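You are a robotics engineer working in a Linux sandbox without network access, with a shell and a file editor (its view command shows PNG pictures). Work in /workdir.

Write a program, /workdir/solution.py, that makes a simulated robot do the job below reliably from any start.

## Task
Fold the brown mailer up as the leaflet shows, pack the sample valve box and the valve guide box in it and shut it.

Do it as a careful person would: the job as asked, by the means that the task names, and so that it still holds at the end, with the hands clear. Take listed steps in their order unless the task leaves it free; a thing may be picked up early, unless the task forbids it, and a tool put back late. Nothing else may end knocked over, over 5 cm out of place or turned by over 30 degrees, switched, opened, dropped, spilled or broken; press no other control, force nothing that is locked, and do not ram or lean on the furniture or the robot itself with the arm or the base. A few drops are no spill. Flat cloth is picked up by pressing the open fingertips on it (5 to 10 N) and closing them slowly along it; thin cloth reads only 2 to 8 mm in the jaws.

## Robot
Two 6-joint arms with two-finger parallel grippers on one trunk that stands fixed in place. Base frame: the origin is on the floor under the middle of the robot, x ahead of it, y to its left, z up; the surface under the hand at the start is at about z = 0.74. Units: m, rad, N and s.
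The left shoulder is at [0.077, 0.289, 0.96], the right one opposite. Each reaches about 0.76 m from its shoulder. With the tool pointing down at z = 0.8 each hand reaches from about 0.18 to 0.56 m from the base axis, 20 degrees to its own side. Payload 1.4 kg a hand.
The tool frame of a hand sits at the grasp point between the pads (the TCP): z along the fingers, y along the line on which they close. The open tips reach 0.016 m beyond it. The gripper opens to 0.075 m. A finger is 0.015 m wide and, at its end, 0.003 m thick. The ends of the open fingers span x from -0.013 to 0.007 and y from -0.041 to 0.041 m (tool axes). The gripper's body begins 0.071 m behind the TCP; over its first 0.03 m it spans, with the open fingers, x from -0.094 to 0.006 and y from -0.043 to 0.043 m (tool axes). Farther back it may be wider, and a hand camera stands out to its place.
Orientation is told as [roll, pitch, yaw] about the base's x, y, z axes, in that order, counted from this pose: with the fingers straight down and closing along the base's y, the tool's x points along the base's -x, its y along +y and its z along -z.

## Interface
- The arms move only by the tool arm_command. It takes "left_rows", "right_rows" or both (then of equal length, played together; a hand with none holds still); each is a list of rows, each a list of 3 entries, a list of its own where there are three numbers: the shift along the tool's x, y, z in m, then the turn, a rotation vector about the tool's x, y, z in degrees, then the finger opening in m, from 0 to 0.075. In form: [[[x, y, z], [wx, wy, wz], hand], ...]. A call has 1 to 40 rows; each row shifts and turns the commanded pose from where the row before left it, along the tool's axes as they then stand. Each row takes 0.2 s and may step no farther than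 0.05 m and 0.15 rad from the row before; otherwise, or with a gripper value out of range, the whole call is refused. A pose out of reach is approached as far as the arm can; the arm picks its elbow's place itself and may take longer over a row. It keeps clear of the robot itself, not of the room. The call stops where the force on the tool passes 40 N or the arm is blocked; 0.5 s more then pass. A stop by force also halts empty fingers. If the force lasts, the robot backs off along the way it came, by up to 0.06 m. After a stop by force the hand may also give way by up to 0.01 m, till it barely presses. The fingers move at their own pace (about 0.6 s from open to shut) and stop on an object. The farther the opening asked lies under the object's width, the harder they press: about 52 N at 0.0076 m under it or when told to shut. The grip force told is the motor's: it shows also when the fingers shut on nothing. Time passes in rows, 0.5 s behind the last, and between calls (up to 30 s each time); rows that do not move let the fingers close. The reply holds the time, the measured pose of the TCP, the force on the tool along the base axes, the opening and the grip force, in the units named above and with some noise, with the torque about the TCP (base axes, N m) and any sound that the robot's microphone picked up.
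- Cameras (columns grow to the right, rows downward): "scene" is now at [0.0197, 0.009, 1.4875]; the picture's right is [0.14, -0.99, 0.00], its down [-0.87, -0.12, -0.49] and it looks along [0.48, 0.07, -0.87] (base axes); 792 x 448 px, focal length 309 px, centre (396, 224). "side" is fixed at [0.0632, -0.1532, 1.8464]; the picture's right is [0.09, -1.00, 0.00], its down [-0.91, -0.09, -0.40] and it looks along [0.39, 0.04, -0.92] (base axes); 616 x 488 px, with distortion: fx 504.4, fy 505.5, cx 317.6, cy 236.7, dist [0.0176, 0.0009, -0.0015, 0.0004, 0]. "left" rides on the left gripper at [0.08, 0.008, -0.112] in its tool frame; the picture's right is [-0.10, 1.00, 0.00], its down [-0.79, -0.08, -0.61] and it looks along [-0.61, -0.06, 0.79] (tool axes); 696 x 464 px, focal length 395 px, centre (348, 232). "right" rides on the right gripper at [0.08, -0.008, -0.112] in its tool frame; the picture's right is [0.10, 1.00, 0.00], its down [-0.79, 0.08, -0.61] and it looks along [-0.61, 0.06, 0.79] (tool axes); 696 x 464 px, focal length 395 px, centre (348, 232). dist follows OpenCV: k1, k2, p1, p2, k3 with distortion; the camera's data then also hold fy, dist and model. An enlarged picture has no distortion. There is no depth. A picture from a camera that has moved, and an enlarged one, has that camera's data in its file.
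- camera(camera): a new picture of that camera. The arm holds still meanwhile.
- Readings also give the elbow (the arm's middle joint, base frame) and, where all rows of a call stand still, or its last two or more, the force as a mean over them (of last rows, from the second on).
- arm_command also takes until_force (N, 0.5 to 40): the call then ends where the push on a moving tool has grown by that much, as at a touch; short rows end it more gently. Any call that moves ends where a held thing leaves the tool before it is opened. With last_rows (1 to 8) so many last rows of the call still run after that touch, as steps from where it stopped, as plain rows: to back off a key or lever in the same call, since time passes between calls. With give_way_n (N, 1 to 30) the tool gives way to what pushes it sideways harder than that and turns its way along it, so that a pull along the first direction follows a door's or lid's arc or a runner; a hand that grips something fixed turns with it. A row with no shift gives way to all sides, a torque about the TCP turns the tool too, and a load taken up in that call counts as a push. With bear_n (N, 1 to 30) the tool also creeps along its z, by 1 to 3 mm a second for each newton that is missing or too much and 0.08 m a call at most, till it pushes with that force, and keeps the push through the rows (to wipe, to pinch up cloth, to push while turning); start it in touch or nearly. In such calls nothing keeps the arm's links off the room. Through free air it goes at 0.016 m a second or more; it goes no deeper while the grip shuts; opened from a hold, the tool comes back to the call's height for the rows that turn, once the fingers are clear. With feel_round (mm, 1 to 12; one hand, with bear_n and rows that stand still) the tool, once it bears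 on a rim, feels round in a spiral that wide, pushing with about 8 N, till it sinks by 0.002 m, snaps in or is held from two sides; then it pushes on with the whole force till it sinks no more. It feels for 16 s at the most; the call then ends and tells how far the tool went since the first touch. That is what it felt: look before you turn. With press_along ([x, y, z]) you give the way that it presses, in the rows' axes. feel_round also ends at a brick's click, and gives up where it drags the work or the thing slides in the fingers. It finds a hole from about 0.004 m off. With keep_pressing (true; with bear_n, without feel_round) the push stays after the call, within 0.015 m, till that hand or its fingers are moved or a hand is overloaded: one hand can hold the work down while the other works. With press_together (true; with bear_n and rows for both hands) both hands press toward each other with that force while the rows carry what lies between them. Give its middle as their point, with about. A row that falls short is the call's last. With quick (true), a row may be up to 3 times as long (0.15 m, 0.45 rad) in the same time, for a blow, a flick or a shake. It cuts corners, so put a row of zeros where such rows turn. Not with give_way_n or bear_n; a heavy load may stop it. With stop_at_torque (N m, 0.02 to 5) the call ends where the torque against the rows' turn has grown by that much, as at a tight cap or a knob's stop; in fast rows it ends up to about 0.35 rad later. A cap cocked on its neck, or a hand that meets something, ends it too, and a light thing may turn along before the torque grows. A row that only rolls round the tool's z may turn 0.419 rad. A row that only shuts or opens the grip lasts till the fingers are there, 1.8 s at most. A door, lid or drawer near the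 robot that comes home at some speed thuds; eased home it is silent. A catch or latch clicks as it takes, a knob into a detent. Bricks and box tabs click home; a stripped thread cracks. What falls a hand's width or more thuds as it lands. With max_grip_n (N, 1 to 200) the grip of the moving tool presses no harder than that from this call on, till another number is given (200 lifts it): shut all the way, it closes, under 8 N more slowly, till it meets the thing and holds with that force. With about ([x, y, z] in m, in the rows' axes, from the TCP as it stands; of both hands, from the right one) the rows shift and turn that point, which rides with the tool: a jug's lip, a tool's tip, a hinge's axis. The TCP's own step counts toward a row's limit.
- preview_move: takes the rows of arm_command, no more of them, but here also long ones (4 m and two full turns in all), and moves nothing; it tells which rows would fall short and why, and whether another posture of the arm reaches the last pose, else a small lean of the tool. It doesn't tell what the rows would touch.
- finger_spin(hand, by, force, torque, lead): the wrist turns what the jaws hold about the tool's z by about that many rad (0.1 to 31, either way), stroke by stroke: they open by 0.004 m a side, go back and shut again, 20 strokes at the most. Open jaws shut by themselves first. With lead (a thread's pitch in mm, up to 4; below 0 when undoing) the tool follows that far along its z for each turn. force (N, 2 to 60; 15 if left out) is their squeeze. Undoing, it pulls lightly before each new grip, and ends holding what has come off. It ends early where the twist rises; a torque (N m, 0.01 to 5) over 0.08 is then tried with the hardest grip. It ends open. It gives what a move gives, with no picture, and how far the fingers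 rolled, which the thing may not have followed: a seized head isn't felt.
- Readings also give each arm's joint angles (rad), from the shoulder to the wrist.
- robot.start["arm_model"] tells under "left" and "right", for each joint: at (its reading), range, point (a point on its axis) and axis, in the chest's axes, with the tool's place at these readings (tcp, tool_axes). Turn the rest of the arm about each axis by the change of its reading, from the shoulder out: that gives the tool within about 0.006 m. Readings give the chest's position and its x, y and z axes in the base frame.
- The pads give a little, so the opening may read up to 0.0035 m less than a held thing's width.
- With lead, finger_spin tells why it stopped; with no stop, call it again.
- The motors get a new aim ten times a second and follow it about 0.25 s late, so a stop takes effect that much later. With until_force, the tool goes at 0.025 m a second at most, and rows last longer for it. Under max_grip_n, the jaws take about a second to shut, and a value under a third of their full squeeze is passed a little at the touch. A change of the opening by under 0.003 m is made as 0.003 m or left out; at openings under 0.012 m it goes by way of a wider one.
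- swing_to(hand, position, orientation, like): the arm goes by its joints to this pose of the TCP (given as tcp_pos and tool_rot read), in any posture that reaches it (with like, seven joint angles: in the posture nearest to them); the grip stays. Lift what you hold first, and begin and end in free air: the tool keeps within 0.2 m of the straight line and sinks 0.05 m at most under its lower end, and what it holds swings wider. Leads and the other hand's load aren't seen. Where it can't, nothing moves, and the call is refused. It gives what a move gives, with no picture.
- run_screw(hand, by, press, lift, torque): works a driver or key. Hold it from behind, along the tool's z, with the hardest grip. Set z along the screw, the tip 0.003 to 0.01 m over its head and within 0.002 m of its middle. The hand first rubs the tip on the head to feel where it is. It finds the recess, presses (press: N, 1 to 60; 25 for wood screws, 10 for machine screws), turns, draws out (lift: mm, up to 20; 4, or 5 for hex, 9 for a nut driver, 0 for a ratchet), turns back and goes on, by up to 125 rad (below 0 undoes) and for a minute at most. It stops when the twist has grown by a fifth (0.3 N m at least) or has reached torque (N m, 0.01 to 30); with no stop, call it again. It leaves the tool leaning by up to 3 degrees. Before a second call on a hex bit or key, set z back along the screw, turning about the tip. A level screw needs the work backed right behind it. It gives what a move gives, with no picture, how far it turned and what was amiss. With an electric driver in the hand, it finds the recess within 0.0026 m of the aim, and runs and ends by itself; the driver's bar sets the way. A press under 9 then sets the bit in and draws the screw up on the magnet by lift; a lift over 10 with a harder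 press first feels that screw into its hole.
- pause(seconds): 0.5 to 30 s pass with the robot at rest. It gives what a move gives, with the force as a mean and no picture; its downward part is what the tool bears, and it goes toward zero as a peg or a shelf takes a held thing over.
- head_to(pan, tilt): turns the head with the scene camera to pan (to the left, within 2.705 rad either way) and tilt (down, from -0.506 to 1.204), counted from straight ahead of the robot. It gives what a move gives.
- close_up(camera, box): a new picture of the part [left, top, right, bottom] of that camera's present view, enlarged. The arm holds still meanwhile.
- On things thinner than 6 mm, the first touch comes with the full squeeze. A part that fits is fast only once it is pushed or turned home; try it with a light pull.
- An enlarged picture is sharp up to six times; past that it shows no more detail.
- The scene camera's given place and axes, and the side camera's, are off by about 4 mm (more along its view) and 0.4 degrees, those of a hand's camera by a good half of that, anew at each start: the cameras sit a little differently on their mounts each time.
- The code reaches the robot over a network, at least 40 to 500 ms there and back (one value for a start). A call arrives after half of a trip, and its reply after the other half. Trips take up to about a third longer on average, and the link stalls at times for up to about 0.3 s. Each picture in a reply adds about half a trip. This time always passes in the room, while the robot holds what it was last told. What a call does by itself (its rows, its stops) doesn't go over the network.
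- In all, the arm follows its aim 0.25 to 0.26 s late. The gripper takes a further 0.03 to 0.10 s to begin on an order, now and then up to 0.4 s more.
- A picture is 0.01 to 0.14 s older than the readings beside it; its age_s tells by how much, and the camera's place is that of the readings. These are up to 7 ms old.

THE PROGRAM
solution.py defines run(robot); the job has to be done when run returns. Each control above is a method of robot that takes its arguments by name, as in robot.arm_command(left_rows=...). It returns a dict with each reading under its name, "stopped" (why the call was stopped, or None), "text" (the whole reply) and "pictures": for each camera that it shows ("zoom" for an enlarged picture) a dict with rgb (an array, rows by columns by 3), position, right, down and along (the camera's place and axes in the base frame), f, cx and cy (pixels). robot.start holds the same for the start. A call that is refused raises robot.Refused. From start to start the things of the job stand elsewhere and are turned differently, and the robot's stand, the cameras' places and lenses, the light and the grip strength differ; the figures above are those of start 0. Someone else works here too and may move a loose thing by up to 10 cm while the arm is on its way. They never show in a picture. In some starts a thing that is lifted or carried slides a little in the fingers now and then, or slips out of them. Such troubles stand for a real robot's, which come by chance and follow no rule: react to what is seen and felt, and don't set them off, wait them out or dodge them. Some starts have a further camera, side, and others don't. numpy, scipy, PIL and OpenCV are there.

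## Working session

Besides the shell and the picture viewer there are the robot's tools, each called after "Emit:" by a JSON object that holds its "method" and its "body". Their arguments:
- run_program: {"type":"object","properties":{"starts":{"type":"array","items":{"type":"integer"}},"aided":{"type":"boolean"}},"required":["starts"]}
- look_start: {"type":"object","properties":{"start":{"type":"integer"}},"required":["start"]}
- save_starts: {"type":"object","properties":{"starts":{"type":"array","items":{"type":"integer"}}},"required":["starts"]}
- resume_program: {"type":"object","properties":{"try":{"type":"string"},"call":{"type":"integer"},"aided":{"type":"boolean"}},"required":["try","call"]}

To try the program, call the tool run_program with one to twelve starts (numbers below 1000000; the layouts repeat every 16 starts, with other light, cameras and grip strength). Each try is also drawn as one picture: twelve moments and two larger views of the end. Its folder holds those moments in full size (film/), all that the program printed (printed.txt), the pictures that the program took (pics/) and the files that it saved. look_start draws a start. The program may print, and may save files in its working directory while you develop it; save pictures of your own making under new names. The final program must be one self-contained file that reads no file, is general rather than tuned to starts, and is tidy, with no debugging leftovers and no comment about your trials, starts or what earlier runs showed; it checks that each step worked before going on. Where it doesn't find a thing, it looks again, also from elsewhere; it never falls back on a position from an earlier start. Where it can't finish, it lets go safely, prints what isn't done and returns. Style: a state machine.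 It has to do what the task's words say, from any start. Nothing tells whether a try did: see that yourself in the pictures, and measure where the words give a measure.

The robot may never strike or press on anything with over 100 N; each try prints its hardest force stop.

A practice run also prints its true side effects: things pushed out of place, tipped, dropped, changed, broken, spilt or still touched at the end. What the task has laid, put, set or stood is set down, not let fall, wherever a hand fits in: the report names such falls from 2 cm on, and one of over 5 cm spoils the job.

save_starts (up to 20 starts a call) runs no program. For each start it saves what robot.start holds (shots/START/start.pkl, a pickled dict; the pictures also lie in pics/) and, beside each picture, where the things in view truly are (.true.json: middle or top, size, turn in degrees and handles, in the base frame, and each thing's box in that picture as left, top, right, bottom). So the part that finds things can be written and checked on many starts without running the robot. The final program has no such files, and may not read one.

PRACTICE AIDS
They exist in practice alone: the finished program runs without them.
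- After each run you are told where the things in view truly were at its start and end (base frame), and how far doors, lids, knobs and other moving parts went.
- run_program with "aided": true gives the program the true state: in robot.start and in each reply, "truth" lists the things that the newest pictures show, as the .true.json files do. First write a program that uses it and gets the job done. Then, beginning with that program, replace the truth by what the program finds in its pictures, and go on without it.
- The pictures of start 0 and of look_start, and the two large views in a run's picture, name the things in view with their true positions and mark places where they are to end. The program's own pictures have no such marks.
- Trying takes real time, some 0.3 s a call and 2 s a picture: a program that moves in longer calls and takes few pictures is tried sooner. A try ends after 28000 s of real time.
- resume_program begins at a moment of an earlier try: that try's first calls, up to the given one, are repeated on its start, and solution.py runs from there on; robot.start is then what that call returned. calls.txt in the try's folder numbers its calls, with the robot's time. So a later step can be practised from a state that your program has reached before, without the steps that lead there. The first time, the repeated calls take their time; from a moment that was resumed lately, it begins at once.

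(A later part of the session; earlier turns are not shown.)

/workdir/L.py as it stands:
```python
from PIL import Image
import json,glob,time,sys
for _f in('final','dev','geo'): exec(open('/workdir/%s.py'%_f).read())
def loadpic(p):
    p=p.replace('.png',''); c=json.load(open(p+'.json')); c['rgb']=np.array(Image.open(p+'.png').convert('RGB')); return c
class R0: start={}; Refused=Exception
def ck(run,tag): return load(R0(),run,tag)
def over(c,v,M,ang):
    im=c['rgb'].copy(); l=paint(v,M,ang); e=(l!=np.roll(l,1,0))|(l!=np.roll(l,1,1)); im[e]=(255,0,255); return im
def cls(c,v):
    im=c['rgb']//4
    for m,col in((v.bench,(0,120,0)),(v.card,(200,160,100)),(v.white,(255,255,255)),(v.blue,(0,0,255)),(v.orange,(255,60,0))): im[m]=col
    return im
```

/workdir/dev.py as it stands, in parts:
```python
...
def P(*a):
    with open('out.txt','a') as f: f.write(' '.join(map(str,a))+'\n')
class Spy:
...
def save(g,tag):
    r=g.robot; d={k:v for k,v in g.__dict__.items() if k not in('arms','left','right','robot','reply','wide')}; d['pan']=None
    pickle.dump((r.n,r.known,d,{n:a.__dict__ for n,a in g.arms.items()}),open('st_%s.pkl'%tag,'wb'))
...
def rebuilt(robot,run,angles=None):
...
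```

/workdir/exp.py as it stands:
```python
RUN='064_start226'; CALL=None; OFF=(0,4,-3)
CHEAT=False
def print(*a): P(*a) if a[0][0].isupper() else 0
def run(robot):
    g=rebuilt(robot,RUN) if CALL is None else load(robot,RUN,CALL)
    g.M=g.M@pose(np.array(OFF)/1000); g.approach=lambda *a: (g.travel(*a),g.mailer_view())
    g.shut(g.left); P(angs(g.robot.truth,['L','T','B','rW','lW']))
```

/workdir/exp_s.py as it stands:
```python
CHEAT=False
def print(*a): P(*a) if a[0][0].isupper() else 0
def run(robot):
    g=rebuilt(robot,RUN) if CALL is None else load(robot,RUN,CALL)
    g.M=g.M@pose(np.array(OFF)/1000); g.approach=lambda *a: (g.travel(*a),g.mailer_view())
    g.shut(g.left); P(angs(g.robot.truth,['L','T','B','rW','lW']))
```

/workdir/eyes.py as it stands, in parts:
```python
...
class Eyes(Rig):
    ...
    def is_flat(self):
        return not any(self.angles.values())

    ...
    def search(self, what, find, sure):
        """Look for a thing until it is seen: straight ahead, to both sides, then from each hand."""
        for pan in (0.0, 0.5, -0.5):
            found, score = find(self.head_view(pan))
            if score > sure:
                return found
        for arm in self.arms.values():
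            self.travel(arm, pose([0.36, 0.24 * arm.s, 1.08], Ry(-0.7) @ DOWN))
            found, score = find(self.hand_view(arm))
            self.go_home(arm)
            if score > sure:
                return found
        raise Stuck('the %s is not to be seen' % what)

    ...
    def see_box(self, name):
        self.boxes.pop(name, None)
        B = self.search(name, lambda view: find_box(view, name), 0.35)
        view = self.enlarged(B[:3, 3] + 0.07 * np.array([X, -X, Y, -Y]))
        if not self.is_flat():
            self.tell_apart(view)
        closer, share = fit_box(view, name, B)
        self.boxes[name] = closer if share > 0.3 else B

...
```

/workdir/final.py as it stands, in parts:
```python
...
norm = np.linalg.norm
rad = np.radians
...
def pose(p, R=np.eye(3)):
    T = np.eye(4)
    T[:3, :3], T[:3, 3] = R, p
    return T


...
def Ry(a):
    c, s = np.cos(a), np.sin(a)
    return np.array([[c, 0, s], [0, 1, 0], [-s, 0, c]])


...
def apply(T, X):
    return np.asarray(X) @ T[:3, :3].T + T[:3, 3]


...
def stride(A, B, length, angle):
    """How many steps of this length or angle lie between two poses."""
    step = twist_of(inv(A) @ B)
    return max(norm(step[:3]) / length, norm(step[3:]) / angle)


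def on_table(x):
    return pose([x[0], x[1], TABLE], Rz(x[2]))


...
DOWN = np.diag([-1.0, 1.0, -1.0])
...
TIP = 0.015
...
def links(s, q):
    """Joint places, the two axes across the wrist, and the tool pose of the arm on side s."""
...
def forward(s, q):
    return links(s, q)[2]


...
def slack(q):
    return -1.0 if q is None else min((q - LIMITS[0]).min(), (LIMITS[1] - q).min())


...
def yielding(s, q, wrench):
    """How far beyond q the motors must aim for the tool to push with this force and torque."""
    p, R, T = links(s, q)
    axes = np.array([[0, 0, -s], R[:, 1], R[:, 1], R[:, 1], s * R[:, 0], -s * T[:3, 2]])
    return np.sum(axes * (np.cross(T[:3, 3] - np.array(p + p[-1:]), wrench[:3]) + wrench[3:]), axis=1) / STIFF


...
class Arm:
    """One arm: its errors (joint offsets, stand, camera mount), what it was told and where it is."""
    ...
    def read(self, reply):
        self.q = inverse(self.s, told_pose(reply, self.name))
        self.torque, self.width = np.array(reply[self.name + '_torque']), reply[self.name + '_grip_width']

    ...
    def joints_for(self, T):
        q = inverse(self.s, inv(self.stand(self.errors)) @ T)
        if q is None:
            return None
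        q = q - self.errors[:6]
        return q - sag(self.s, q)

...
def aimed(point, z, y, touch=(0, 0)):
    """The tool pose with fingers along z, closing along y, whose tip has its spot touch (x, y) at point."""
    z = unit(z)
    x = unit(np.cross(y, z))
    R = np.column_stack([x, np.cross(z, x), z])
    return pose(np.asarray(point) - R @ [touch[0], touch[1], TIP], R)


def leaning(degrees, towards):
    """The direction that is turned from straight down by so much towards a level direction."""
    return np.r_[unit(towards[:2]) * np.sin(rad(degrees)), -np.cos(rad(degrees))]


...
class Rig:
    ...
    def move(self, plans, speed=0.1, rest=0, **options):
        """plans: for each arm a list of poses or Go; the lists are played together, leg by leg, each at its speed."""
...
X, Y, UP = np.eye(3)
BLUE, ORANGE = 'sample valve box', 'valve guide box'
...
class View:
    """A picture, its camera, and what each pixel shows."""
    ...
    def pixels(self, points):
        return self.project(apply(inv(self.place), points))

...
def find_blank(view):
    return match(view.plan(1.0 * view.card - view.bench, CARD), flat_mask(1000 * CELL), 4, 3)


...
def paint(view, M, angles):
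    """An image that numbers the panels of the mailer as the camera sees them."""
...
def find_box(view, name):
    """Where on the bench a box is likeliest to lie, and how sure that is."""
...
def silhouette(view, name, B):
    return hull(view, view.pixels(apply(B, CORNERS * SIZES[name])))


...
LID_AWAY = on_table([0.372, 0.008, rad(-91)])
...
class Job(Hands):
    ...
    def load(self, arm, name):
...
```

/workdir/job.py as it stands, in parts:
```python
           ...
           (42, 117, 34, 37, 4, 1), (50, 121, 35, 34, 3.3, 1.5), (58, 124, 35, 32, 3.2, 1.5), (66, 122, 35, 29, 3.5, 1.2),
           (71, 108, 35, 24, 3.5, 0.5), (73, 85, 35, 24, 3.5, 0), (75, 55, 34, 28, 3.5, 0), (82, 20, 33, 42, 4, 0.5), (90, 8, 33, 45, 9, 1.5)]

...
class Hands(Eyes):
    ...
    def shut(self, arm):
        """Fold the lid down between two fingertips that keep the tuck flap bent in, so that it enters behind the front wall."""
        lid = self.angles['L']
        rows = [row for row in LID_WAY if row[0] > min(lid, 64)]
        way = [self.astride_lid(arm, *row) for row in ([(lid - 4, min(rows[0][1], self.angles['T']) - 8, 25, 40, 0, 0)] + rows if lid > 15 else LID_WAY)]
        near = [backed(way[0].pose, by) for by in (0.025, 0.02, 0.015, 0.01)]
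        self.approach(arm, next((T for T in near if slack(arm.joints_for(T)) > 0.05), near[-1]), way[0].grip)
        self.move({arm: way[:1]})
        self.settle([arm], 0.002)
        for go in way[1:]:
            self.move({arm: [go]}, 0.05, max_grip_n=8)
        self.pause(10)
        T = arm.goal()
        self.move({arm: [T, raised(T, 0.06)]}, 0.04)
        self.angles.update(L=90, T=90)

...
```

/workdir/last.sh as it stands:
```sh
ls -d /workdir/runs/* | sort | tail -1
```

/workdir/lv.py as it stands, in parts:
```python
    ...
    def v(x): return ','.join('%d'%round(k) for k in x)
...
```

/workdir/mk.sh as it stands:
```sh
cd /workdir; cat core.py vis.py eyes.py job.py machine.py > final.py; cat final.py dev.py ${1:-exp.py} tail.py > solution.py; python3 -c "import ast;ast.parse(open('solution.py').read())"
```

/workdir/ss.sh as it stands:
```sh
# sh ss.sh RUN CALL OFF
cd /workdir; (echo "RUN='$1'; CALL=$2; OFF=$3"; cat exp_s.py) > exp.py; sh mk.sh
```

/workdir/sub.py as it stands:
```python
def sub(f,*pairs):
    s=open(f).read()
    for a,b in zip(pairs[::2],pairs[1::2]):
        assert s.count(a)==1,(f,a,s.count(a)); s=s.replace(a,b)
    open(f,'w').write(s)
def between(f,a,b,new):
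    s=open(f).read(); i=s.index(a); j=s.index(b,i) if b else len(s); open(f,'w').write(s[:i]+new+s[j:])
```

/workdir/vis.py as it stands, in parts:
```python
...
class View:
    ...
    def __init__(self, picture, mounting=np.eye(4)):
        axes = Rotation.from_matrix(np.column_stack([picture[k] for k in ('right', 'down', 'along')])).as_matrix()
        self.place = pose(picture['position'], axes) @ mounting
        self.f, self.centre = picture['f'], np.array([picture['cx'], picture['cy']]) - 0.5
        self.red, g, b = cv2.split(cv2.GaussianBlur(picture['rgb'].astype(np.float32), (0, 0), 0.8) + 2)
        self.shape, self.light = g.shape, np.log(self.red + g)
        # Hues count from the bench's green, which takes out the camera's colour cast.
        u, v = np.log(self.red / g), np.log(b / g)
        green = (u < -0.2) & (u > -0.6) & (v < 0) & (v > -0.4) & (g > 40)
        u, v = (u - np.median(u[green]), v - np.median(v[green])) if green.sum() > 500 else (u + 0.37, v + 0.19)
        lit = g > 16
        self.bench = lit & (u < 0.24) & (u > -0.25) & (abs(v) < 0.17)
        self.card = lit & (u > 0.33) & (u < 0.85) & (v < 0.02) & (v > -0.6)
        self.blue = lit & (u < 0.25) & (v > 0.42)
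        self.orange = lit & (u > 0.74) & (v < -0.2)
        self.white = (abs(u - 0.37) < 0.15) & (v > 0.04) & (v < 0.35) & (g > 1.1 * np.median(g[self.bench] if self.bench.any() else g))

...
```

```bash
cd /workdir && python3 lv.py - 9 600 L,T l; cat > /tmp/f224.py <<'F'
exec(open('/workdir/L.py').read())
d='/workdir/runs/064_start224/pics/'
print(open('/workdir/runs/064_start224/printed.txt').read()[:600])
for p in sorted(glob.glob(d+'*_scene.png'))[:9]:
    c=loadpic(p); v=View(c); B,s=find_box(v,ORANGE); print(p[-13:],B[:3,3],round(s,2), int(v.orange.sum()))
c=loadpic(sorted(glob.glob(d+'*_scene.png'))[2]); v=View(c); px=v.pixels(np.array([0.571,-0.332,0.75])).astype(int); print(px)
a=np.hstack([c['rgb'][px[1]-40:px[1]+40,px[0]-50:px[0]+50],cls(c,v)[px[1]-40:px[1]+40,px[0]-50:px[0]+50]]); Image.fromarray(cv2.resize(a,None,fx=6,fy=6,interpolation=0)).save('/tmp/a.png')
F
python3 /tmp/f224.py
```

```text
9 shut L(-10,43,179) e1,-1,-2 F0,2,2 w45.6/0 L=0 T=88 M 0,0,0 
10 shut L(-11,44,181) e0,0,0 F2,3,1 w45.6/0 L=0 T=85 M 0,0,0 
11 shut L(-11,35,163) e1,-4,-2 F1,2,2 w45.6/0 L=5 T=108 M 0,0,0 
12 shut L(-14,25,148) e-2,-7,-7 F0,-1,3 w37.8/0 L=7 T=124 M 0,0,0 
13 shut L(-13,13,141) e-2,-1,-4 F1,2,3 w39.4/1 L=12 T=128 M -1,-2,0 
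14 shut L(-14,2,132) e-2,5,1 F2,2,4 w39.4/1 L=22 T=130 M -1,-2,0 
15 shut L(-14,-10,120) e-2,5,3 F2,2,4 w39.4/1 L=33 T=130 M -1,-2,0 
16 shut L(-14,-13,111) e-3,6,3 F1,0,4 w37.8/1 L=40 T=134 M -1,-2,0 
17 shut L(-14,-16,104) e-2,7,6 F2,2,2 w32.5/3 L=47 T=141 M -1,-3,0 
18 shut L(-13,-22,92) e-1,6,4 F0,-2,6 w32.5/3 L=58 T=142 M -1,-3,0 
19 shut L(-13,-28,84) e-2,5,1 F-2,-2,5 w37.2/3 L=66 T=134 M -1,-2,0 
20 shut L(-12,-33,82) e-1,5,0 F0,0,3 w46.8/3 L=69 T=119 M -2,-2,0 
21 shut L(-13,-38,80) e-1,7,-1 F1,1,3 w56.7/0 L=72 T=103 M -2,-4,1 
22 shut L(-14,-53,72) e-2,5,-2 F-2,0,2 w75.0/0 L=83 T=96 M -3,-10,3 
23 shut L(-13,-54,62) e-2,6,-1 F-1,0,16 w74.7/0 L=92 T=88 M -3,-9,3 
24 shut L(-14,-54,62) e-2,6,0 F-1,0,13 w74.7/0 L=92 T=88 M -3,-9,3 
25 shut L(-14,-59,120) e-2,2,-2 F0,0,0 w74.7/0 L=81 T=97 M -3,-9,3 
find the mailer and the two boxes
  broke off: the valve guide box is not to be seen
find the mailer and the two boxes
  broke off: the valve guide box is not to be seen
find the mailer and the two boxes
  broke off: the valve guide box is not to be seen
Not done: find the mailer and the two boxes; get to know the left arm; get to know the right arm; put the sample valve box aside; put the valve guide box aside; bring the mailer within reach; get to know the left arm well; get to know the right arm well; crease the front wall; raise the front wall; lift the edge of the tuck flap; raise the bac
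000_scene.png [ 0.548 -0.332  0.75 ] 0.33 31
007_scene.png [ 0.548 -0.327  0.75 ] 0.33 27
008_scene.png [ 0.548 -0.332  0.75 ] 0.32 27
010_scene.png [ 0.548 -0.327  0.75 ] 0.32 28
012_scene.png [ 0.548 -0.327  0.75 ] 0.33 28
014_scene.png [ 0.548 -0.332  0.75 ] 0.34 119
016_scene.png [ 0.548 -0.327  0.75 ] 0.33 40
028_scene.png [ 0.548 -0.332  0.75 ] 0.32 35
029_scene.png [ 0.548 -0.332  0.75 ] 0.32 37
[496 180]
```

View /tmp/a.png

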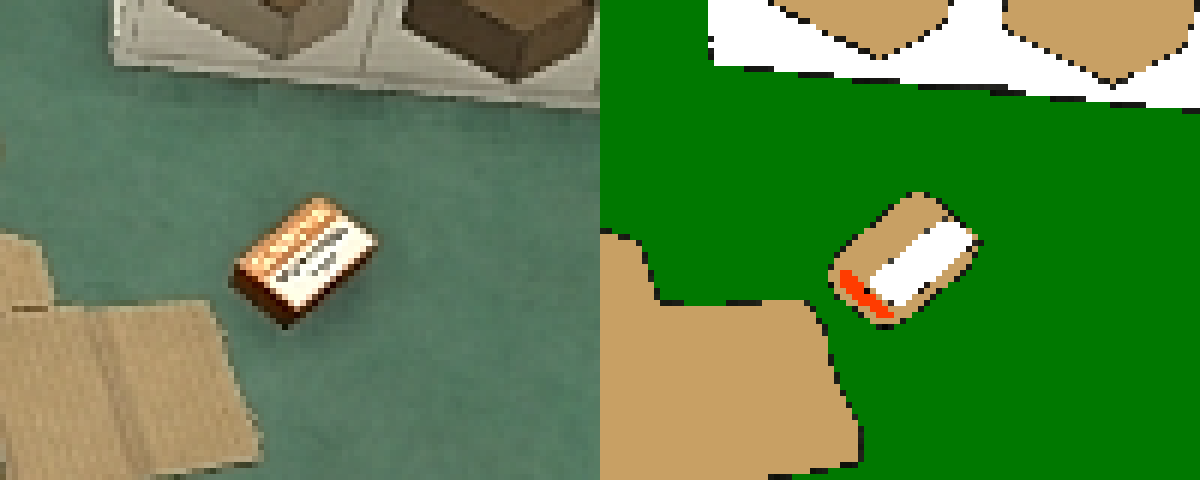

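```bash
cd /workdir && python3 - <<'F'
exec(open('sub.py').read())
sub('job.py',"        for go in way[1:]:\n            self.move({arm: [go]}, 0.05, max_grip_n=8)\n","        self.move({arm: way[1:]}, 0.06, max_grip_n=8)  # in one go: a tuck flap that is kept bent would no longer hold the lid\n")
F
sh ss.sh 064_start226 None "(0,4,-3)"
```

```text
(no output)
```

Emit:
{"method": "resume_program", "body": {"try": "064_start226", "call": 476, "aided": true}}

```text
start 226: the program ran to its end; ended at 1190 s after 13 calls; force stops 0; side effects: none; picture: runs/076_start226/film.png
truly, at the start (base frame, m): brown mailer middle [0.381, 0.063, 0.741], turned -63.0 degrees; sample valve box middle [0.395, 0.394, 0.757], turned 124.0 degrees; brown mailer inside top [0.385, 0.065, 0.743], turned -63.0 degrees; valve guide box middle [0.493, -0.234, 0.75], turned 101.0 degrees; brown mailer left inner wall middle [0.293, 0.236, 0.741], turned to 0.0 degrees (shut 90.0, open 0.0); brown mailer left wall top middle [0.309, 0.205, 0.741], turned to 0.0 degrees (shut 90.0, open 0.0); brown mailer left outer wall middle [0.325, 0.174, 0.741], turned to -0.0 degrees (shut 90.0, open 0.0); brown mailer left back ear middle [0.406, 0.204, 0.741], turned to 0.0 degrees (shut 90.0, open 0.0); brown mailer left front ear middle [0.252, 0.126, 0.741], turned to -0.0 degrees (shut 90.0, open 0.0); brown mailer left lid wing middle [0.489, 0.236, 0.741], turned to 0.0 degrees (shut 90.0, open 0.0); brown mailer right front ear middle [0.356, -0.079, 0.741], turned to -0.0 degrees (shut 90.0, open 0.0); brown mailer front wall middle [0.303, 0.023, 0.741], turned to 0.0 degrees (shut 90.0, open 0.0); brown mailer back wall middle [0.46, 0.103, 0.741], turned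 to -0.0 degrees (shut 90.0, open 0.0); brown mailer right outer wall middle [0.438, -0.049, 0.741], turned to -0.0 degrees (shut 90.0, open 0.0); brown mailer lid middle [0.537, 0.142, 0.741], turned to -0.0 degrees (shut 90.0, open 0.0); brown mailer right wall top middle [0.454, -0.08, 0.741], turned to 0.0 degrees (shut 90.0, open 0.0)
truly, at the end (base frame, m): brown mailer middle [0.38, 0.008, 0.741], turned -90.0 degrees; sample valve box middle [0.36, 0.006, 0.76], turned 90.0 degrees; brown mailer inside top [0.384, 0.008, 0.743], turned -90.0 degrees; valve guide box middle [0.408, -0.016, 0.753], turned -90.0 degrees; brown mailer lid middle [0.38, 0.008, 0.802], turned to 91.3 degrees (shut 90.0, open 0.0); brown mailer front wall middle [0.323, 0.009, 0.773], turned to 89.3 degrees (shut 90.0, open 0.0); brown mailer tuck flap middle [0.326, 0.009, 0.772], turned to 88.3 degrees (shut 90.0, open 0.0); brown mailer left wall top middle [0.381, 0.098, 0.805], turned to 89.6 degrees (shut 90.0, open 0.0); brown mailer left lid wing middle [0.382, 0.089, 0.779], turned to 92.2 degrees (shut 90.0, open 0.0); brown mailer left inner wall middle [0.381, 0.095, 0.774], turned to 89.8 degrees (shut 90.0, open 0.0); brown mailer left outer wall middle [0.381, 0.102, 0.773], turned to 89.6 degrees (shut 90.0, open 0.0); brown mailer right wall top middle [0.379, -0.082, 0.805], turned to 89.6 degrees (shut 90.0, open 0.0); brown mailer back wall middle [0.436, 0.008, 0.773], turned to 91.1 degrees (shut 90.0, open 0.0); brown mailer right lid wing middle [0.38, -0.072, 0.779], turned to 94.4 degrees (shut 90.0, open 0.0); brown mailer right inner wall middle [0.379, -0.078, 0.774], turned to 89.7 degrees (shut 90.0, open 0.0); brown mailer right outer wall middle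 [0.379, -0.085, 0.773], turned to 89.6 degrees (shut 90.0, open 0.0)
truly, parts that move: brown mailer left inner wall turns from 90 (shut) to 0 (open) degrees: 0 at the start, 0 to 89.8 on the way, 89.8 at the end; brown mailer left wall top turns from 90 (shut) to 0 (open) degrees: 0 at the start, 0 to 89.6 on the way, 89.6 at the end; brown mailer left outer wall turns from 90 (shut) to 0 (open) degrees: -0 at the start, -0 to 89.6 on the way, 89.6 at the end; brown mailer left back ear turns from 90 (shut) to 0 (open) degrees: 0 at the start, 0 to 0 on the way, 0 at the end; brown mailer left front ear turns from 90 (shut) to 0 (open) degrees: -0 at the start, -0 to -0 on the way, -0 at the end; brown mailer left lid wing turns from 90 (shut) to 0 (open) degrees: 0 at the start, 0 to 92.3 on the way, 92.2 at the end; brown mailer right front ear turns from 90 (shut) to 0 (open) degrees: -0 at the start, -0 to -0 on the way, -0 at the end; brown mailer front wall turns from 90 (shut) to 0 (open) degrees: 0 at the start, 0 to 89.5 on the way, 89.3 at the end
```

```bash
cd /workdir && python3 lv.py - 9 600 L,T l; tail -n 4 $(sh last.sh)/out.txt; tail -n 8 $(sh last.sh)/calls.txt
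```

```text
9 shut L(-11,44,178) e0,0,-3 F0,2,2 w45.6/0 L=1 T=89 M 0,0,0 
10 shut L(-11,46,180) e0,1,-1 F1,1,0 w45.6/0 L=1 T=87 M 0,0,0 
11 shut L(-14,-53,62) e-3,7,-1 F-1,-2,13 w75.0/0 L=91 T=88 M -2,-5,2 
12 shut L(-14,-53,62) e-2,7,-1 F-1,-1,12 w75.0/0 L=91 T=88 M -2,-5,2 
13 shut L(-14,-58,120) e-3,2,-2 F0,0,-1 w75.0/0 L=91 T=88 M -2,-5,2 
['brown mailer', 'sample valve box', 'brown mailer inside', 'valve guide box']
{'sample valve box': array([  1.732, -20.952, 180.013]), 'valve guide box': array([23.043, 27.821, -0.   ])}
   vis (-3 -0 -0.3) 
B=91 L=91 T=88 lW=92 rW=94 M(380 8 0)-90/0
482 1167.1 s arm_command
483 1167.3 s close_up
484 1168.6 s arm_command
485 1169.5 s arm_command
486 1170.4 s arm_command
487 1176.2 s arm_command
488 1186.9 s pause
489 1189.7 s arm_command
```

```bash
cd /workdir; cat > /tmp/o.py <<'F'
exec(open('/workdir/L.py').read())
files=[sorted(glob.glob(d+'/pics/*_scene.png'))[1] for d in sorted(glob.glob('/workdir/runs/06[1-4]_*')+glob.glob('/workdir/runs/05[89]_*'))]
files+=sorted(glob.glob('/workdir/shots/*/pics/*scene.png'))
import types
def uv(c):
    r,g,b=cv2.split(cv2.GaussianBlur(c['rgb'].astype(np.float32),(0,0),0.8)+2); u,v=np.log(r/g),np.log(b/g); green=(u<-0.2)&(u>-0.6)&(v<0)&(v>-0.4)&(g>40); return u-np.median(u[green]),v-np.median(v[green]),r
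for p in files:
    c=loadpic(p); v=View(c); B,s=find_box(v,ORANGE); Bb,sb=find_box(v,BLUE); u_,v_,r=uv(c)
    m=silhouette(v,ORANGE,B)&v.card&~v.orange; M,sc=find_blank(v); blank=cv2.erode((paint(v,M,{})>0).astype(np.uint8),np.ones((5,5)))>0; k=blank&v.card
    print(p[14:28],'%.2f %.2f'%(s,sb),B[:2,3],'pale n%d u%.2f v%.2f r%.0f | card u%.2f..%.2f v%.2f r%.0f..%.0f'%(m.sum(),np.median(u_[m]),np.median(v_[m]),np.median(r[m]),np.median(u_[k]),np.percentile(u_[k],99),np.median(v_[k]),np.median(r[k]),np.percentile(r[k],99)))
F
python3 /tmp/o.py 2>&1 | sort -k2 | awk 'NR<=14 || NR%6==0'
```

```text
/0/pics/000_sc 0.00 0.60 [-0.003 -0.802] pale n0 unan vnan rnan | card u0.54..0.56 v-0.11 r157..165
/129/pics/000_ 0.00 0.70 [-0.003 -0.802] pale n0 unan vnan rnan | card u0.52..0.54 v-0.09 r208..220
/2/pics/000_sc 0.15 0.43 [ 0.513 -0.242] pale n44 u0.57 v-0.12 r226 | card u0.52..0.54 v-0.09 r193..209
/13/pics/000_s 0.29 0.34 [ 0.417 -0.367] pale n99 u0.50 v-0.09 r84 | card u0.52..0.52 v-0.09 r202..216
/127/pics/000_ 0.30 0.60 [ 0.458 -0.272] pale n155 u0.59 v-0.10 r161 | card u0.52..0.53 v-0.09 r181..195
/1/pics/000_sc 0.30 0.71 [ 0.408 -0.267] pale n148 u0.66 v-0.14 r191 | card u0.53..0.55 v-0.11 r155..172
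064_start224/p 0.33 0.61 [ 0.548 -0.327] pale n101 u0.57 v-0.11 r134 | card u0.51..0.53 v-0.11 r184..194
064_start223/p 0.34 0.66 [ 0.468 -0.292] pale n110 u0.60 v-0.09 r132 | card u0.53..0.55 v-0.10 r169..178
064_start227/p 0.35 0.50 [ 0.458 -0.162] pale n218 u0.60 v-0.10 r237 | card u0.54..0.56 v-0.09 r184..199
/11/pics/000_s 0.37 0.56 [ 0.468 -0.312] pale n136 u0.65 v-0.10 r213 | card u0.55..0.56 v-0.09 r163..175
/125/pics/000_ 0.37 0.60 [ 0.417 -0.377] pale n201 u0.64 v-0.13 r161 | card u0.51..0.54 v-0.11 r167..187
/133/pics/000_ 0.37 0.73 [ 0.453 -0.377] pale n172 u0.52 v-0.09 r189 | card u0.52..0.53 v-0.10 r184..196
/128/pics/000_ 0.38 0.53 [ 0.553 -0.322] pale n136 u0.59 v-0.19 r175 | card u0.53..0.54 v-0.11 r186..198
/117/pics/000_ 0.41 0.72 [ 0.463 -0.382] pale n235 u0.52 v-0.12 r235 | card u0.52..0.53 v-0.09 r214..228
059_start1/pic 0.46 0.72 [ 0.403 -0.262] pale n163 u0.64 v-0.16 r207 | card u0.53..0.54 v-0.12 r161..180
/123/pics/000_ 0.49 0.62 [ 0.468 -0.302] pale n153 u0.60 v-0.14 r221 | card u0.56..0.58 v-0.09 r173..196
062_start203/p 0.52 0.61 [ 0.458 -0.317] pale n199 u0.63 v-0.12 r211 | card u0.53..0.54 v-0.11 r160..168
/10/pics/000_s 0.53 0.64 [ 0.343 -0.522] pale n140 u0.59 v-0.16 r219 | card u0.52..0.54 v-0.11 r177..194
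059_start6/pic 0.55 0.64 [ 0.528 -0.202] pale n240 u0.63 v-0.12 r219 | card u0.52..0.53 v-0.11 r162..171
/5/pics/000_sc 0.56 0.70 [ 0.453 -0.377] pale n115 u0.71 v-0.11 r144 | card u0.62..0.64 v-0.10 r103..115
/15/pics/000_s 0.57 0.59 [ 0.487 -0.277] pale n208 u0.65 v-0.19 r214 | card u0.54..0.56 v-0.10 r163..174
063_start214/p 0.60 0.58 [ 0.538 -0.197] pale n130 u0.66 v-0.13 r211 | card u0.56..0.59 v-0.10 r157..176
061_start205/p 0.61 0.72 [ 0.413 -0.377] pale n199 u0.66 v-0.14 r185 | card u0.54..0.55 v-0.11 r140..146
058_start7/pic 0.70 0.74 [ 0.357 -0.257] pale n190 u0.64 v-0.17 r213 | card u0.55..0.57 v-0.11 r154..171
numpy/_core/fromnumeric.py:3860: RuntimeWarning: Mean of empty slice.
```

```bash
cd /workdir && cat > /tmp/o.py <<'F'
exec(open('/workdir/L.py').read())
import warnings; warnings.simplefilter('ignore')
files=[]
for d in sorted(glob.glob('/workdir/runs/06[1-4]_*')+glob.glob('/workdir/runs/05[89]_*')):
    f=sorted(glob.glob(d+'/pics/*_scene.png')); files+=[(f[1],'first')]+([(f[-2],'tray')] if int(f[-1].split('/')[-1][:3])>400 else [])
def uv(c):
    r,g,b=cv2.split(cv2.GaussianBlur(c['rgb'].astype(np.float32),(0,0),0.8)+2); u,v=np.log(r/g),np.log(b/g); green=(u<-0.2)&(u>-0.6)&(v<0)&(v>-0.4)&(g>40); return u-np.median(u[green])
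def both(v):
    B,s=find_box(v,ORANGE); keep=v.orange.copy(); m=cv2.dilate(silhouette(v,ORANGE,B).astype(np.uint8),np.ones((25,25)))>0
    sv={k:getattr(v,k).copy() for k in('orange','white','card','bench')}
    v.orange&=~m; v.white&=~m; v.card&=~m; v.bench|=m; f=find_box(v,ORANGE)[1]; v.__dict__.update(sv); return B,s,f
out=[]
for p,kind in files:
    c=loadpic(p); v=View(c); B0,s0,f0=both(v); u=uv(c); o=v.orange.copy(); r=[s0,f0]
    for d in(0.04,0.07):
        v.orange=o|(v.card&(u>np.median(u[v.card])+d)); B,s,f=both(v); r+=[s,f,norm((B-B0)[:2,3])*1000]
    out.append((kind,p[14:26],r))
for kind in('first','tray'):
    R=np.array([r for k,_,r in out if k==kind]); print(kind,len(R)); print(' min',R.min(0).round(2)); print(' p10',np.percentile(R,10,axis=0).round(2)); print(' max',R.max(0).round(2))
F
python3 /tmp/o.py
```

```text
first 40
 min [0.33 0.   0.6  0.23 0.   0.57 0.2  0.  ]
 p10 [0.44 0.   0.71 0.26 0.   0.67 0.26 0.  ]
 max [ 0.73  0.    0.85  0.35 15.81  0.84  0.51 15.81]
tray 37
 min [0.51 0.   0.37 0.36 5.   0.47 0.13 0.  ]
 p10 [ 0.54  0.    0.44  0.45 15.    0.49  0.22  5.  ]
 max [  0.82   0.22   0.82   0.7  104.4    0.81   0.63 110.45]
```

```bash
cd /workdir && python3 - <<'F'
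exec(open('/workdir/L.py').read())
g=ck('062_start203',520)
for z in(1.0,1.03,1.05,1.08):
  for t in(0,0.1,0.2):
    for a in g.arms.values():
        T=pose([0.31,0.26*a.s,z],Ry(-t)@DOWN); q=a.joints_for(T); C=T@a.mount
        if a.s>0: print(z,t,round(slack(q),2),C[:3,3],[ (C[:3,3]+(r:=C[:3,:3]@[0,v/395,1])*(0.74-C[2,3])/r[2])[:2].round(2) for v in(-232,60)])
F
```

```text
1.0 0 0.11 [0.23  0.268 1.113] [array([0.28, 0.26]), array([0.62, 0.23])]
1.0 0.1 0.21 [0.22  0.268 1.104] [array([0.3 , 0.26]), array([0.69, 0.23])]
1.0 0.2 0.3 [0.21  0.268 1.095] [array([0.33, 0.26]), array([0.77, 0.22])]
1.03 0 -0.01 [0.23  0.268 1.143] [array([0.28, 0.26]), array([0.65, 0.23])]
1.03 0.1 0.08 [0.22  0.268 1.134] [array([0.31, 0.26]), array([0.72, 0.22])]
1.03 0.2 0.18 [0.21  0.268 1.125] [array([0.34, 0.26]), array([0.82, 0.22])]
1.05 0 -0.1 [0.23  0.268 1.163] [array([0.28, 0.26]), array([0.67, 0.22])]
1.05 0.1 0.0 [0.22  0.268 1.154] [array([0.32, 0.26]), array([0.75, 0.22])]
1.05 0.2 0.1 [0.21  0.268 1.145] [array([0.35, 0.26]), array([0.85, 0.21])]
1.08 0 -0.23 [0.23  0.268 1.193] [array([0.29, 0.26]), array([0.7 , 0.22])]
1.08 0.1 -0.13 [0.22  0.268 1.184] [array([0.32, 0.26]), array([0.79, 0.22])]
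1.08 0.2 -0.03 [0.21  0.268 1.175] [array([0.36, 0.26]), array([0.9 , 0.21])]
```

```bash
cd /workdir && python3 - <<'F'
exec(open('sub.py').read())
sub('vis.py',"        self.white = (","        self.reddish = self.card & (u > np.median(u[self.card] if self.card.any() else u) + 0.05)\n        self.white = (")
sub('eyes.py',"pose([0.36, 0.24 * arm.s, 1.08], Ry(-0.7) @ DOWN)","pose([0.30, 0.26 * arm.s, 1.0], Ry(-0.15) @ DOWN)",
"""        self.boxes.pop(name, None)
        B = self.search(name, lambda view: find_box(view, name), 0.35)
""","""        def find(view):
            if self.is_flat():  # no card is in the shade, so what is redder than the card is the orange box, blurred with its print
                view.orange |= view.reddish
            return find_box(view, name)
        self.boxes.pop(name, None)
        B = self.search(name, find, 0.35)
""")
sub('job.py',"(71, 108, 35, 24, 3.5, 0.5), (73, 85","(67, 121, 35, 28, 3.5, 1), (71, 108, 35, 24, 3.5, 0.5), (73, 85")
F
cat runs/064_start221/printed.txt | tail -12 | cut -c1-420; grep -n "" runs/064_start221/calls.txt | tail -75 | cut -d: -f2 | tr '\n' ';'; sed -n 248,262p job.py
```

```text
lift the edge of the tuck flap
raise the back wall
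bring the mailer within reach
fold in the right ears
fold in the left ears
roll the right side wall home
roll the left side wall home
  broke off: a move was cut short: row 1 (row 1: the arm would meet the robot's body; short by 0.034 m and 0.122 rad)
  broke off: a move was cut short: row 1 (row 1: the arm would meet the robot's body; short by 0.038 m and 0.122 rad)
  broke off: a move was cut short: row 1 (row 1: the arm would meet the robot's body; short by 0.045 m and 0.122 rad)
  broke off: a move was cut short: row 1 (row 1: the arm would meet the robot's body; short by 0.043 m and 0.122 rad)
Not done: roll the left side wall home; pack the valve guide box; pack the sample valve box; fold the tuck flap; fold the right wing of the lid; fold the left wing of the lid; shut the lid
349 780.1 s arm_command;350 780.1 s close_up;351 781.3 s arm_command;352 782.1 s arm_command;353 782.8 s arm_command;354 783.6 s arm_command;355 786.8 s arm_command;356 787.9 s arm_command;357 792.1 s arm_command;358 795.5 s arm_command;359 797.0 s arm_command;360 798.6 s arm_command;361 801.1 s arm_command;362 802.0 s arm_command;363 802.9 s arm_command;364 803.6 s arm_command;365 805.0 s arm_command;366 807.0 s arm_command;367 807.9 s arm_command;368 809.1 s arm_command;369 813.0 s arm_command;370 816.4 s arm_command;371 818.2 s arm_command;372 820.1 s arm_command;373 822.3 s arm_command;374 824.4 s arm_command;375 825.7 s arm_command;376 827.2 s arm_command;377 828.5 s arm_command;378 829.9 s arm_command;379 831.6 s arm_command;380 833.0 s arm_command;381 834.4 s arm_command;382 836.3 s arm_command;383 838.5 s arm_command;384 839.9 s arm_command;385 845.4 s arm_command;386 846.2 s swing_to;387 848.2 s arm_command;388 849.3 s arm_command;389 856.5 s arm_command;390 857.3 s swing_to;391 857.3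 s close_up;392 865.8 s arm_command;393 865.8 s close_up;394 867.0 s arm_command;395 867.9 s arm_command;396 868.6 s arm_command;397 871.6 s arm_command;398 872.7 s arm_command;399 874.3 s arm_command;400 878.1 s arm_command;401 879.0 s arm_command;402 880.4 s arm_command;403 882.4 s arm_command;404 883.3 s arm_command;405 884.5 s arm_command;406 888.6 s arm_command;407 892.0 s arm_command;408 893.7 s arm_command;409 895.7 s arm_command;410 897.9 s arm_command;411 899.4 s arm_command;412 900.8 s arm_command;413 902.1 s arm_command;414 903.9 s arm_command;415 904.7 s arm_command;416 905.5 s arm_command;417 906.2 s arm_command;418 907.0 s arm_command;419 907.8 s arm_command;420 908.5 s arm_command;421 909.3 s arm_command;422 910.1 s arm_command;423 910.9 s arm_command;        """Tip the tray to get under its flat side, raise that against the ears, and bend its inner half over them."""
        side, held = -arm.s, holder.goal()
        rise = [self.behind_side(arm, a, 0, np.interp(a, (30, 90), (52, 35)), np.interp(a, (20, 90), (0, 25)), -30) for a in steps(0, 90, 10)]
        over = [self.behind_side(arm, 90, a, np.interp(a, (0, 70), (35, 0)), np.interp(a, (0, 60), (25, 40)), np.interp(a, (0, 80), (-30, 0)))
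                for a in steps(10, 80, 10)]
        edge = self.M @ pose([-side * 0.093, 0, 0])
        self.move({holder: [held, edge @ pose([0, 0, 0], Ry(-side * rad(5.5))) @ inv(edge) @ held]}, 0.05)
        try:
            self.wedge(arm, rise[0].pose, side * X)
        finally:
            self.move({holder: [held]}, 0.05)
        self.move({holder: [Go(held, None, -16 * UP)]})
        self.move({arm: rise})
        self.move({arm: over}, 0.08)
        self.move({arm: [self.behind_side(arm, 90, 80, 0, 40, 0, 56)]}, 0.025)
```

```bash
cd /workdir && cat > exp.py <<'F'
def run(robot):
    s=Spy(robot); P(robot.start['text'][:900])
    for sh,ro in [([0,0,0],[0,0,0])]+[(list(0.04*d),[0,0,0]) for d in np.vstack([np.eye(3),-np.eye(3)])]+[([0,0,0],list(7*d)) for d in np.vstack([np.eye(3),-np.eye(3)])]:
        r=robot.preview_move(left_rows=[[[float(x) for x in sh],[float(x) for x in ro],0.009]]); P(sh,ro,r['text'][:260].replace('\n',' | '))
F
sh mk.sh
```

```text
(no output)
```

Emit:
{"method": "resume_program", "body": {"try": "064_start221", "call": 415, "aided": true}}

```text
start 221: the program ran to its end; ended at 905 s after 13 calls; force stops 0; side effects: sample box front is still touched; sample box left inner is still touched; sample box left roll is still touched; picture: runs/077_start221/film.png
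truly, at the start (base frame, m): brown mailer middle [0.356, -0.043, 0.741], turned -91.0 degrees; sample valve box middle [0.353, 0.221, 0.757], turned -167.0 degrees; brown mailer inside top [0.36, -0.043, 0.743], turned -91.0 degrees; valve guide box middle [0.416, -0.375, 0.75], turned 103.0 degrees; brown mailer left front ear middle [0.27, 0.073, 0.741], turned to -0.0 degrees (shut 90.0, open 0.0); brown mailer left outer wall middle [0.357, 0.082, 0.741], turned to -0.0 degrees (shut 90.0, open 0.0); brown mailer left wall top middle [0.357, 0.117, 0.741], turned to 0.0 degrees (shut 90.0, open 0.0); brown mailer front wall middle [0.268, -0.042, 0.741], turned to 0.0 degrees (shut 90.0, open 0.0); brown mailer left inner wall middle [0.358, 0.151, 0.741], turned to 0.0 degrees (shut 90.0, open 0.0); brown mailer left back ear middle [0.444, 0.071, 0.741], turned to 0.0 degrees (shut 90.0, open 0.0); brown mailer back wall middle [0.444, -0.044, 0.741], turned to -0.0 degrees (shut 90.0, open 0.0); brown mailer right front ear middle [0.268, -0.157, 0.741], turned to -0.0 degrees (shut 90.0, open 0.0); brown mailer right outer wall middle [0.354, -0.168, 0.741], turned to -0.0 degrees (shut 90.0, open 0.0); brown mailer left lid wing middle [0.532, 0.061, 0.741], turned to 0.0 degrees (shut 90.0, open 0.0); brown mailer right wall top middle [0.354, -0.203, 0.741], turned to 0.0 degrees (shut 90.0, open 0.0); brown mailer right back ear middle [0.441, -0.159, 0.741], turned to 0.0 degrees (shut 90.0, open 0.0)
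truly, at the end (base frame, m): brown mailer middle [0.366, 0.006, 0.742], turned -92.0 degrees; sample valve box middle [0.295, 0.467, 0.757], turned -90.0 degrees; brown mailer inside top [0.37, 0.006, 0.743], turned -92.0 degrees; valve guide box middle [0.381, -0.468, 0.75], turned 90.0 degrees; brown mailer left outer wall middle [0.37, 0.1, 0.773], turned to 90.1 degrees (shut 90.0, open 0.0); brown mailer left inner wall middle [0.369, 0.093, 0.773], turned to 90.5 degrees (shut 90.0, open 0.0); brown mailer left back ear middle [0.401, 0.095, 0.772], turned to 89.6 degrees (shut 90.0, open 0.0); brown mailer left wall top middle [0.37, 0.096, 0.805], turned to 89.9 degrees (shut 90.0, open 0.0); brown mailer left front ear middle [0.338, 0.098, 0.772], turned to 89.6 degrees (shut 90.0, open 0.0); brown mailer front wall middle [0.309, 0.009, 0.773], turned to 89.1 degrees (shut 90.0, open 0.0); brown mailer right front ear middle [0.331, -0.082, 0.772], turned to 89.5 degrees (shut 90.0, open 0.0); brown mailer right wall top middle [0.362, -0.084, 0.804], turned to 91.0 degrees (shut 90.0, open 0.0); brown mailer right inner wall middle [0.363, -0.08, 0.773], turned to 88.3 degrees (shut 90.0, open 0.0); brown mailer right outer wall middle [0.362, -0.087, 0.773], turned to 89.6 degrees (shut 90.0, open 0.0); brown mailer back wall middle [0.423, 0.004, 0.773], turned to 89.3 degrees (shut 90.0, open 0.0); brown mailer right back ear middle [0.394, -0.085, 0.772], turned to 89.5 degrees (shut 90.0, open 0.0)
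truly, parts that move: brown mailer left front ear turns from 90 (shut) to 0 (open) degrees: -0 at the start, -24.5 to 148.6 on the way, 89.6 at the end; brown mailer left outer wall turns from 90 (shut) to 0 (open) degrees: -0 at the start, -0 to 90.4 on the way, 90.1 at the end; brown mailer left wall top turns from 90 (shut) to 0 (open) degrees: 0 at the start, 0 to 89.9 on the way, 89.9 at the end; brown mailer front wall turns from 90 (shut) to 0 (open) degrees: 0 at the start, 0 to 145.3 on the way, 89.1 at the end; brown mailer left inner wall turns from 90 (shut) to 0 (open) degrees: 0 at the start, 0 to 105.7 on the way, 90.5 at the end; brown mailer left back ear turns from 90 (shut) to 0 (open) degrees: 0 at the start, -18.3 to 146.7 on the way, 89.6 at the end; brown mailer back wall turns from 90 (shut) to 0 (open) degrees: -0 at the start, -0.1 to 144.3 on the way, 89.3 at the end; brown mailer right front ear turns from 90 (shut) to 0 (open) degrees: -0 at the start, -24.5 to 144.7 on the way, 89.5 at the end
```

```bash
cd /workdir && cat $(sh last.sh)/out.txt | sed 's/np.float64//g'
```

```text
t: 904.7
left_tcp_pos: [0.3649, 0.0833, 0.7674]
left_tool_rot: [-0.089, -0.796, 0.018]
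left_wrist_force: [-0.1, -0.4, 24.3]
left_torque: [0.0, 1.21, 0.0]
left_grip_width: 0.0135
left_finger_force: 1.0
left_joint angles: [0.752, 0.457, 0.0, 2.456, -0.461, 2.018, 0.571]
left_elbow: [0.16, 0.207, 1.1972]
left hand out of reach, approached as far as the arm can: row 1 (row 1: the arm would meet the robot's body; short by 0.019 m and 0.052 rad)
right_tcp_pos: [0.3025, -0.0315, 0.795]
right_tool_rot: [0.062, -0.721, 1.455]
right_wrist_force: [0.0, -2.5, 19.7]
right_torque: [0.21, -0.02, 0.02]
right_grip_width: 0.0027
right_finger_force: 33.5
right_joint angles: [0.665, 0.36, 0.0, 2.328, -0.056, 1.033, -0.672]
right_elbow: [0.1489, -0.23, 1.207]
left joints allow a turn about the tool's z of: [0.0, -1.571]
chest position: [-0.0003, -0.0001, 0.9601]
chest axes: [[1.0, 0.0, 0.0005], [0.0, 1.0, 0.
[0, 0, 0] [0, 0, 0] every row is in reach
[(0.04), (0.0), (0.0)] [0, 0, 0] every row is in reach
[(0.0), (0.04), (0.0)] [0, 0, 0] left hand would fall short: row 1 (row 1: the arm would meet the robot's body; short by 0.041 m and 0.0 rad; no clear posture reaches the last pose from here; it does with the tool turned by [0.017, 0.262, 0.035] rad about the base axes)
[(0.0), (0.0), (0.04)] [0, 0, 0] every row is in reach
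[(-0.04), (-0.0), (-0.0)] [0, 0, 0] left hand would fall short: row 1 (row 1: the arm would meet the robot's body; short by 0.041 m and 0.0 rad; another posture of the arm reaches the last pose)
[(-0.0), (-0.04), (-0.0)] [0, 0, 0] every row is in reach
[(-0.0), (-0.0), (-0.04)] [0, 0, 0] left hand would fall short: row 1 (row 1: the arm would meet the robot's body; short by 0.041 m and 0.0 rad; no clear posture reaches the last pose from here; it does with the tool turned by [0.052, 0.506, 0.087] rad about the base axes)
[0, 0, 0] [(7.0), (0.0), (0.0)] left hand would fall short: row 1 (row 1: the arm would meet the robot's body; short by 0.0 m and 0.105 rad; no clear posture reaches the last pose from here; it does with the tool turned by [-0.227, 0.035, -0.122] rad about the base axes)
[0, 0, 0] [(0.0), (7.0), (0.0)] left hand would fall short: row 1 (row 1: the arm would meet the robot's body; short by 0.0 m and 0.122 rad; no clear posture reaches the last pose from here; it does with the tool turned by [-0.157, 0.209, -0.035] rad about the base axes)
[0, 0, 0] [(0.0), (0.0), (7.0)] left hand would fall short: row 1 (row 1: the arm would meet the robot's body; short by 0.0 m and 0.122 rad; no clear posture reaches the last pose from here; it does with the tool turned by [0.052, 0.244, 0.052] rad about the base axes)
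[0, 0, 0] [(-7.0), (-0.0), (-0.0)] every row is in reach
[0, 0, 0] [(-0.0), (-7.0), (-0.0)] every row is in reach
[0, 0, 0] [(-0.0), (-0.0), (-7.0)] every row is in reach
```

```bash
cd /workdir && python3 - <<'F'
exec(open('/workdir/L.py').read())
g=ck('062_start203',520); errors=pickle.load(open('runs/064_start221/rebuilt.pkl','rb'))[0]
def show(g,a,M):
    side=-a.s; T=M@aimed([side*0.089,0.024,0.012],leaning(46,Y),-X,(0.006,0)); q=a.joints_for(T); out=M[:3,0]*side
    for f in(0,5,12,16,22,28):
        F=3*out*(f>0)-f*UP; w=np.r_[F,np.cross(T[:3,:3]@[0,0,TIP],F)]; b=yielding(a.s,q,w); b/=max(1,stride(forward(a.s,q),forward(a.s,q+b),0.125,np.pi)); U=forward(a.s,q+b); p=links(a.s,q+b)[0]
        print(a.name,f,'tcp',U[:3,3],'cam',apply(U,[0.09,0,-0.12]),'p4',p[4],'p3',p[3],'q',q+b)
a=g.left; a.errors=errors['left']; show(g,a,on_table([0.368,0.006,rad(-92)]))
a=g.right; a.errors=errors['right']; show(g,a,on_table([0.368,0.006,rad(-92)]))
g=ck('062_start205',522); print(g.left.errors[:12]); show(g,g.left,LID_AWAY)
F
```

```text
left 0 tcp [0.38  0.081 0.78 ] cam [0.23  0.084 0.791] p4 [0.283 0.092 0.922] p3 [0.247 0.126 0.977] q [ 0.75   0.446  2.432 -0.469  2.066  0.572]
left 5 tcp [0.355 0.117 0.753] cam [0.207 0.114 0.78 ] p4 [0.274 0.106 0.905] p3 [0.245 0.132 0.967] q [ 0.736  0.476  2.46  -0.361  2.089  0.558]
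left 12 tcp [0.323 0.139 0.729] cam [0.18  0.136 0.776] p4 [0.263 0.116 0.889] p3 [0.241 0.136 0.957] q [ 0.736  0.51   2.484 -0.266  2.055  0.556]
left 16 tcp [0.303 0.152 0.718] cam [0.165 0.148 0.775] p4 [0.256 0.122 0.881] p3 [0.238 0.138 0.951] q [ 0.736  0.53   2.498 -0.211  2.036  0.555]
left 22 tcp [0.298 0.152 0.715] cam [0.161 0.149 0.776] p4 [0.254 0.123 0.879] p3 [0.238 0.138 0.95 ] q [ 0.739  0.536  2.5   -0.202  2.02   0.557]
left 28 tcp [0.296 0.151 0.714] cam [0.159 0.149 0.776] p4 [0.253 0.123 0.879] p3 [0.237 0.138 0.949] q [ 0.741  0.538  2.501 -0.2    2.01   0.559]
right 0 tcp [ 0.379 -0.081  0.764] cam [ 0.231 -0.072  0.786] p4 [ 0.293 -0.082  0.913] p3 [ 0.262 -0.111  0.974] q [ 0.752  0.506  2.342 -0.321  2.085  0.669]
right 5 tcp [ 0.352 -0.116  0.74 ] cam [ 0.208 -0.102  0.777] p4 [ 0.284 -0.096  0.896] p3 [ 0.26  -0.118  0.963] q [ 0.739  0.536  2.37  -0.217  2.103  0.655]
right 12 tcp [ 0.322 -0.136  0.719] cam [ 0.183 -0.121  0.773] p4 [ 0.273 -0.106  0.881] p3 [ 0.256 -0.121  0.952] q [ 0.739  0.571  2.393 -0.138  2.065  0.654]
right 16 tcp [ 0.304 -0.148  0.71 ] cam [ 0.169 -0.131  0.772] p4 [ 0.266 -0.112  0.874] p3 [ 0.253 -0.124  0.946] q [ 0.739  0.591  2.406 -0.093  2.044  0.653]
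right 22 tcp [ 0.294 -0.152  0.705] cam [ 0.161 -0.135  0.773] p4 [ 0.263 -0.114  0.87 ] p3 [ 0.252 -0.124  0.942] q [ 0.741  0.602  2.412 -0.071  2.023  0.655]
right 28 tcp [ 0.291 -0.151  0.703] cam [ 0.16  -0.135  0.773] p4 [ 0.262 -0.114  0.869] p3 [ 0.251 -0.124  0.941] q [ 0.743  0.605  2.412 -0.07   2.012  0.657]
[ 0.01   0.006  0.005  0.056 -0.017 -0.024  0.02  -0.003 -0.002  0.004 -0.018 -0.   ]
left 0 tcp [0.385 0.091 0.779] cam [0.235 0.089 0.789] p4 [0.288 0.099 0.92 ] p3 [0.251 0.131 0.975] q [ 0.723  0.452  2.436 -0.478  2.068  0.577]
left 5 tcp [0.359 0.125 0.751] cam [0.212 0.118 0.778] p4 [0.279 0.112 0.903] p3 [0.249 0.138 0.965] q [ 0.71   0.482  2.464 -0.37   2.091  0.563]
left 12 tcp [0.326 0.146 0.728] cam [0.184 0.139 0.774] p4 [0.267 0.122 0.887] p3 [0.245 0.141 0.955] q [ 0.71   0.516  2.487 -0.275  2.057  0.561]
left 16 tcp [0.307 0.159 0.717] cam [0.168 0.151 0.774] p4 [0.26  0.128 0.879] p3 [0.242 0.144 0.95 ] q [ 0.71   0.536  2.501 -0.22   2.038  0.56 ]
left 22 tcp [0.301 0.159 0.714] cam [0.164 0.152 0.774] p4 [0.258 0.129 0.878] p3 [0.241 0.143 0.948] q [ 0.713  0.542  2.503 -0.21   2.021  0.562]
left 28 tcp [0.299 0.158 0.713] cam [0.163 0.151 0.774] p4 [0.257 0.129 0.877] p3 [0.241 0.143 0.948] q [ 0.715  0.544  2.504 -0.208  2.011  0.564]
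```

```bash
cd /workdir && cat > exp.py <<'F'
def run(robot):
    errors=pickle.load(open('/workdir/runs/064_start221/rebuilt.pkl','rb'))[0]; a=Arm('left',robot.start); a.errors=errors['left']
    M=on_table([0.368,0.006,rad(-92)]); T=M@aimed([-0.089,0.024,0.012],leaning(46,Y),-X,(0.006,0)); q=a.joints_for(T); F=-22*UP
    b=yielding(a.s,q,np.r_[F,np.cross(T[:3,:3]@[0,0,TIP],F)]); b/=max(1,stride(forward(a.s,q),forward(a.s,q+b),0.125,np.pi)); U=forward(a.s,q+b); P(U,apply(U,[0.09,0,-0.12]))
    def row(v): return [(U[:3,:3].T@v).tolist(),[0,0,0],0.013]
    for dy in(0,-0.06):
      for dx in(-0.03,-0.015,0,0.01,0.02,0.03,0.04,0.05,0.06):
        r=robot.preview_move(left_rows=[row(np.array([0,0,-0.03])),row(np.array([dx,dy,0]))]+[row(np.array([0,0,0.005]))]*36); P(dx,dy,r['text'][:130].replace('\n',' | '))
F
sh mk.sh
```

```text
(no output)
```

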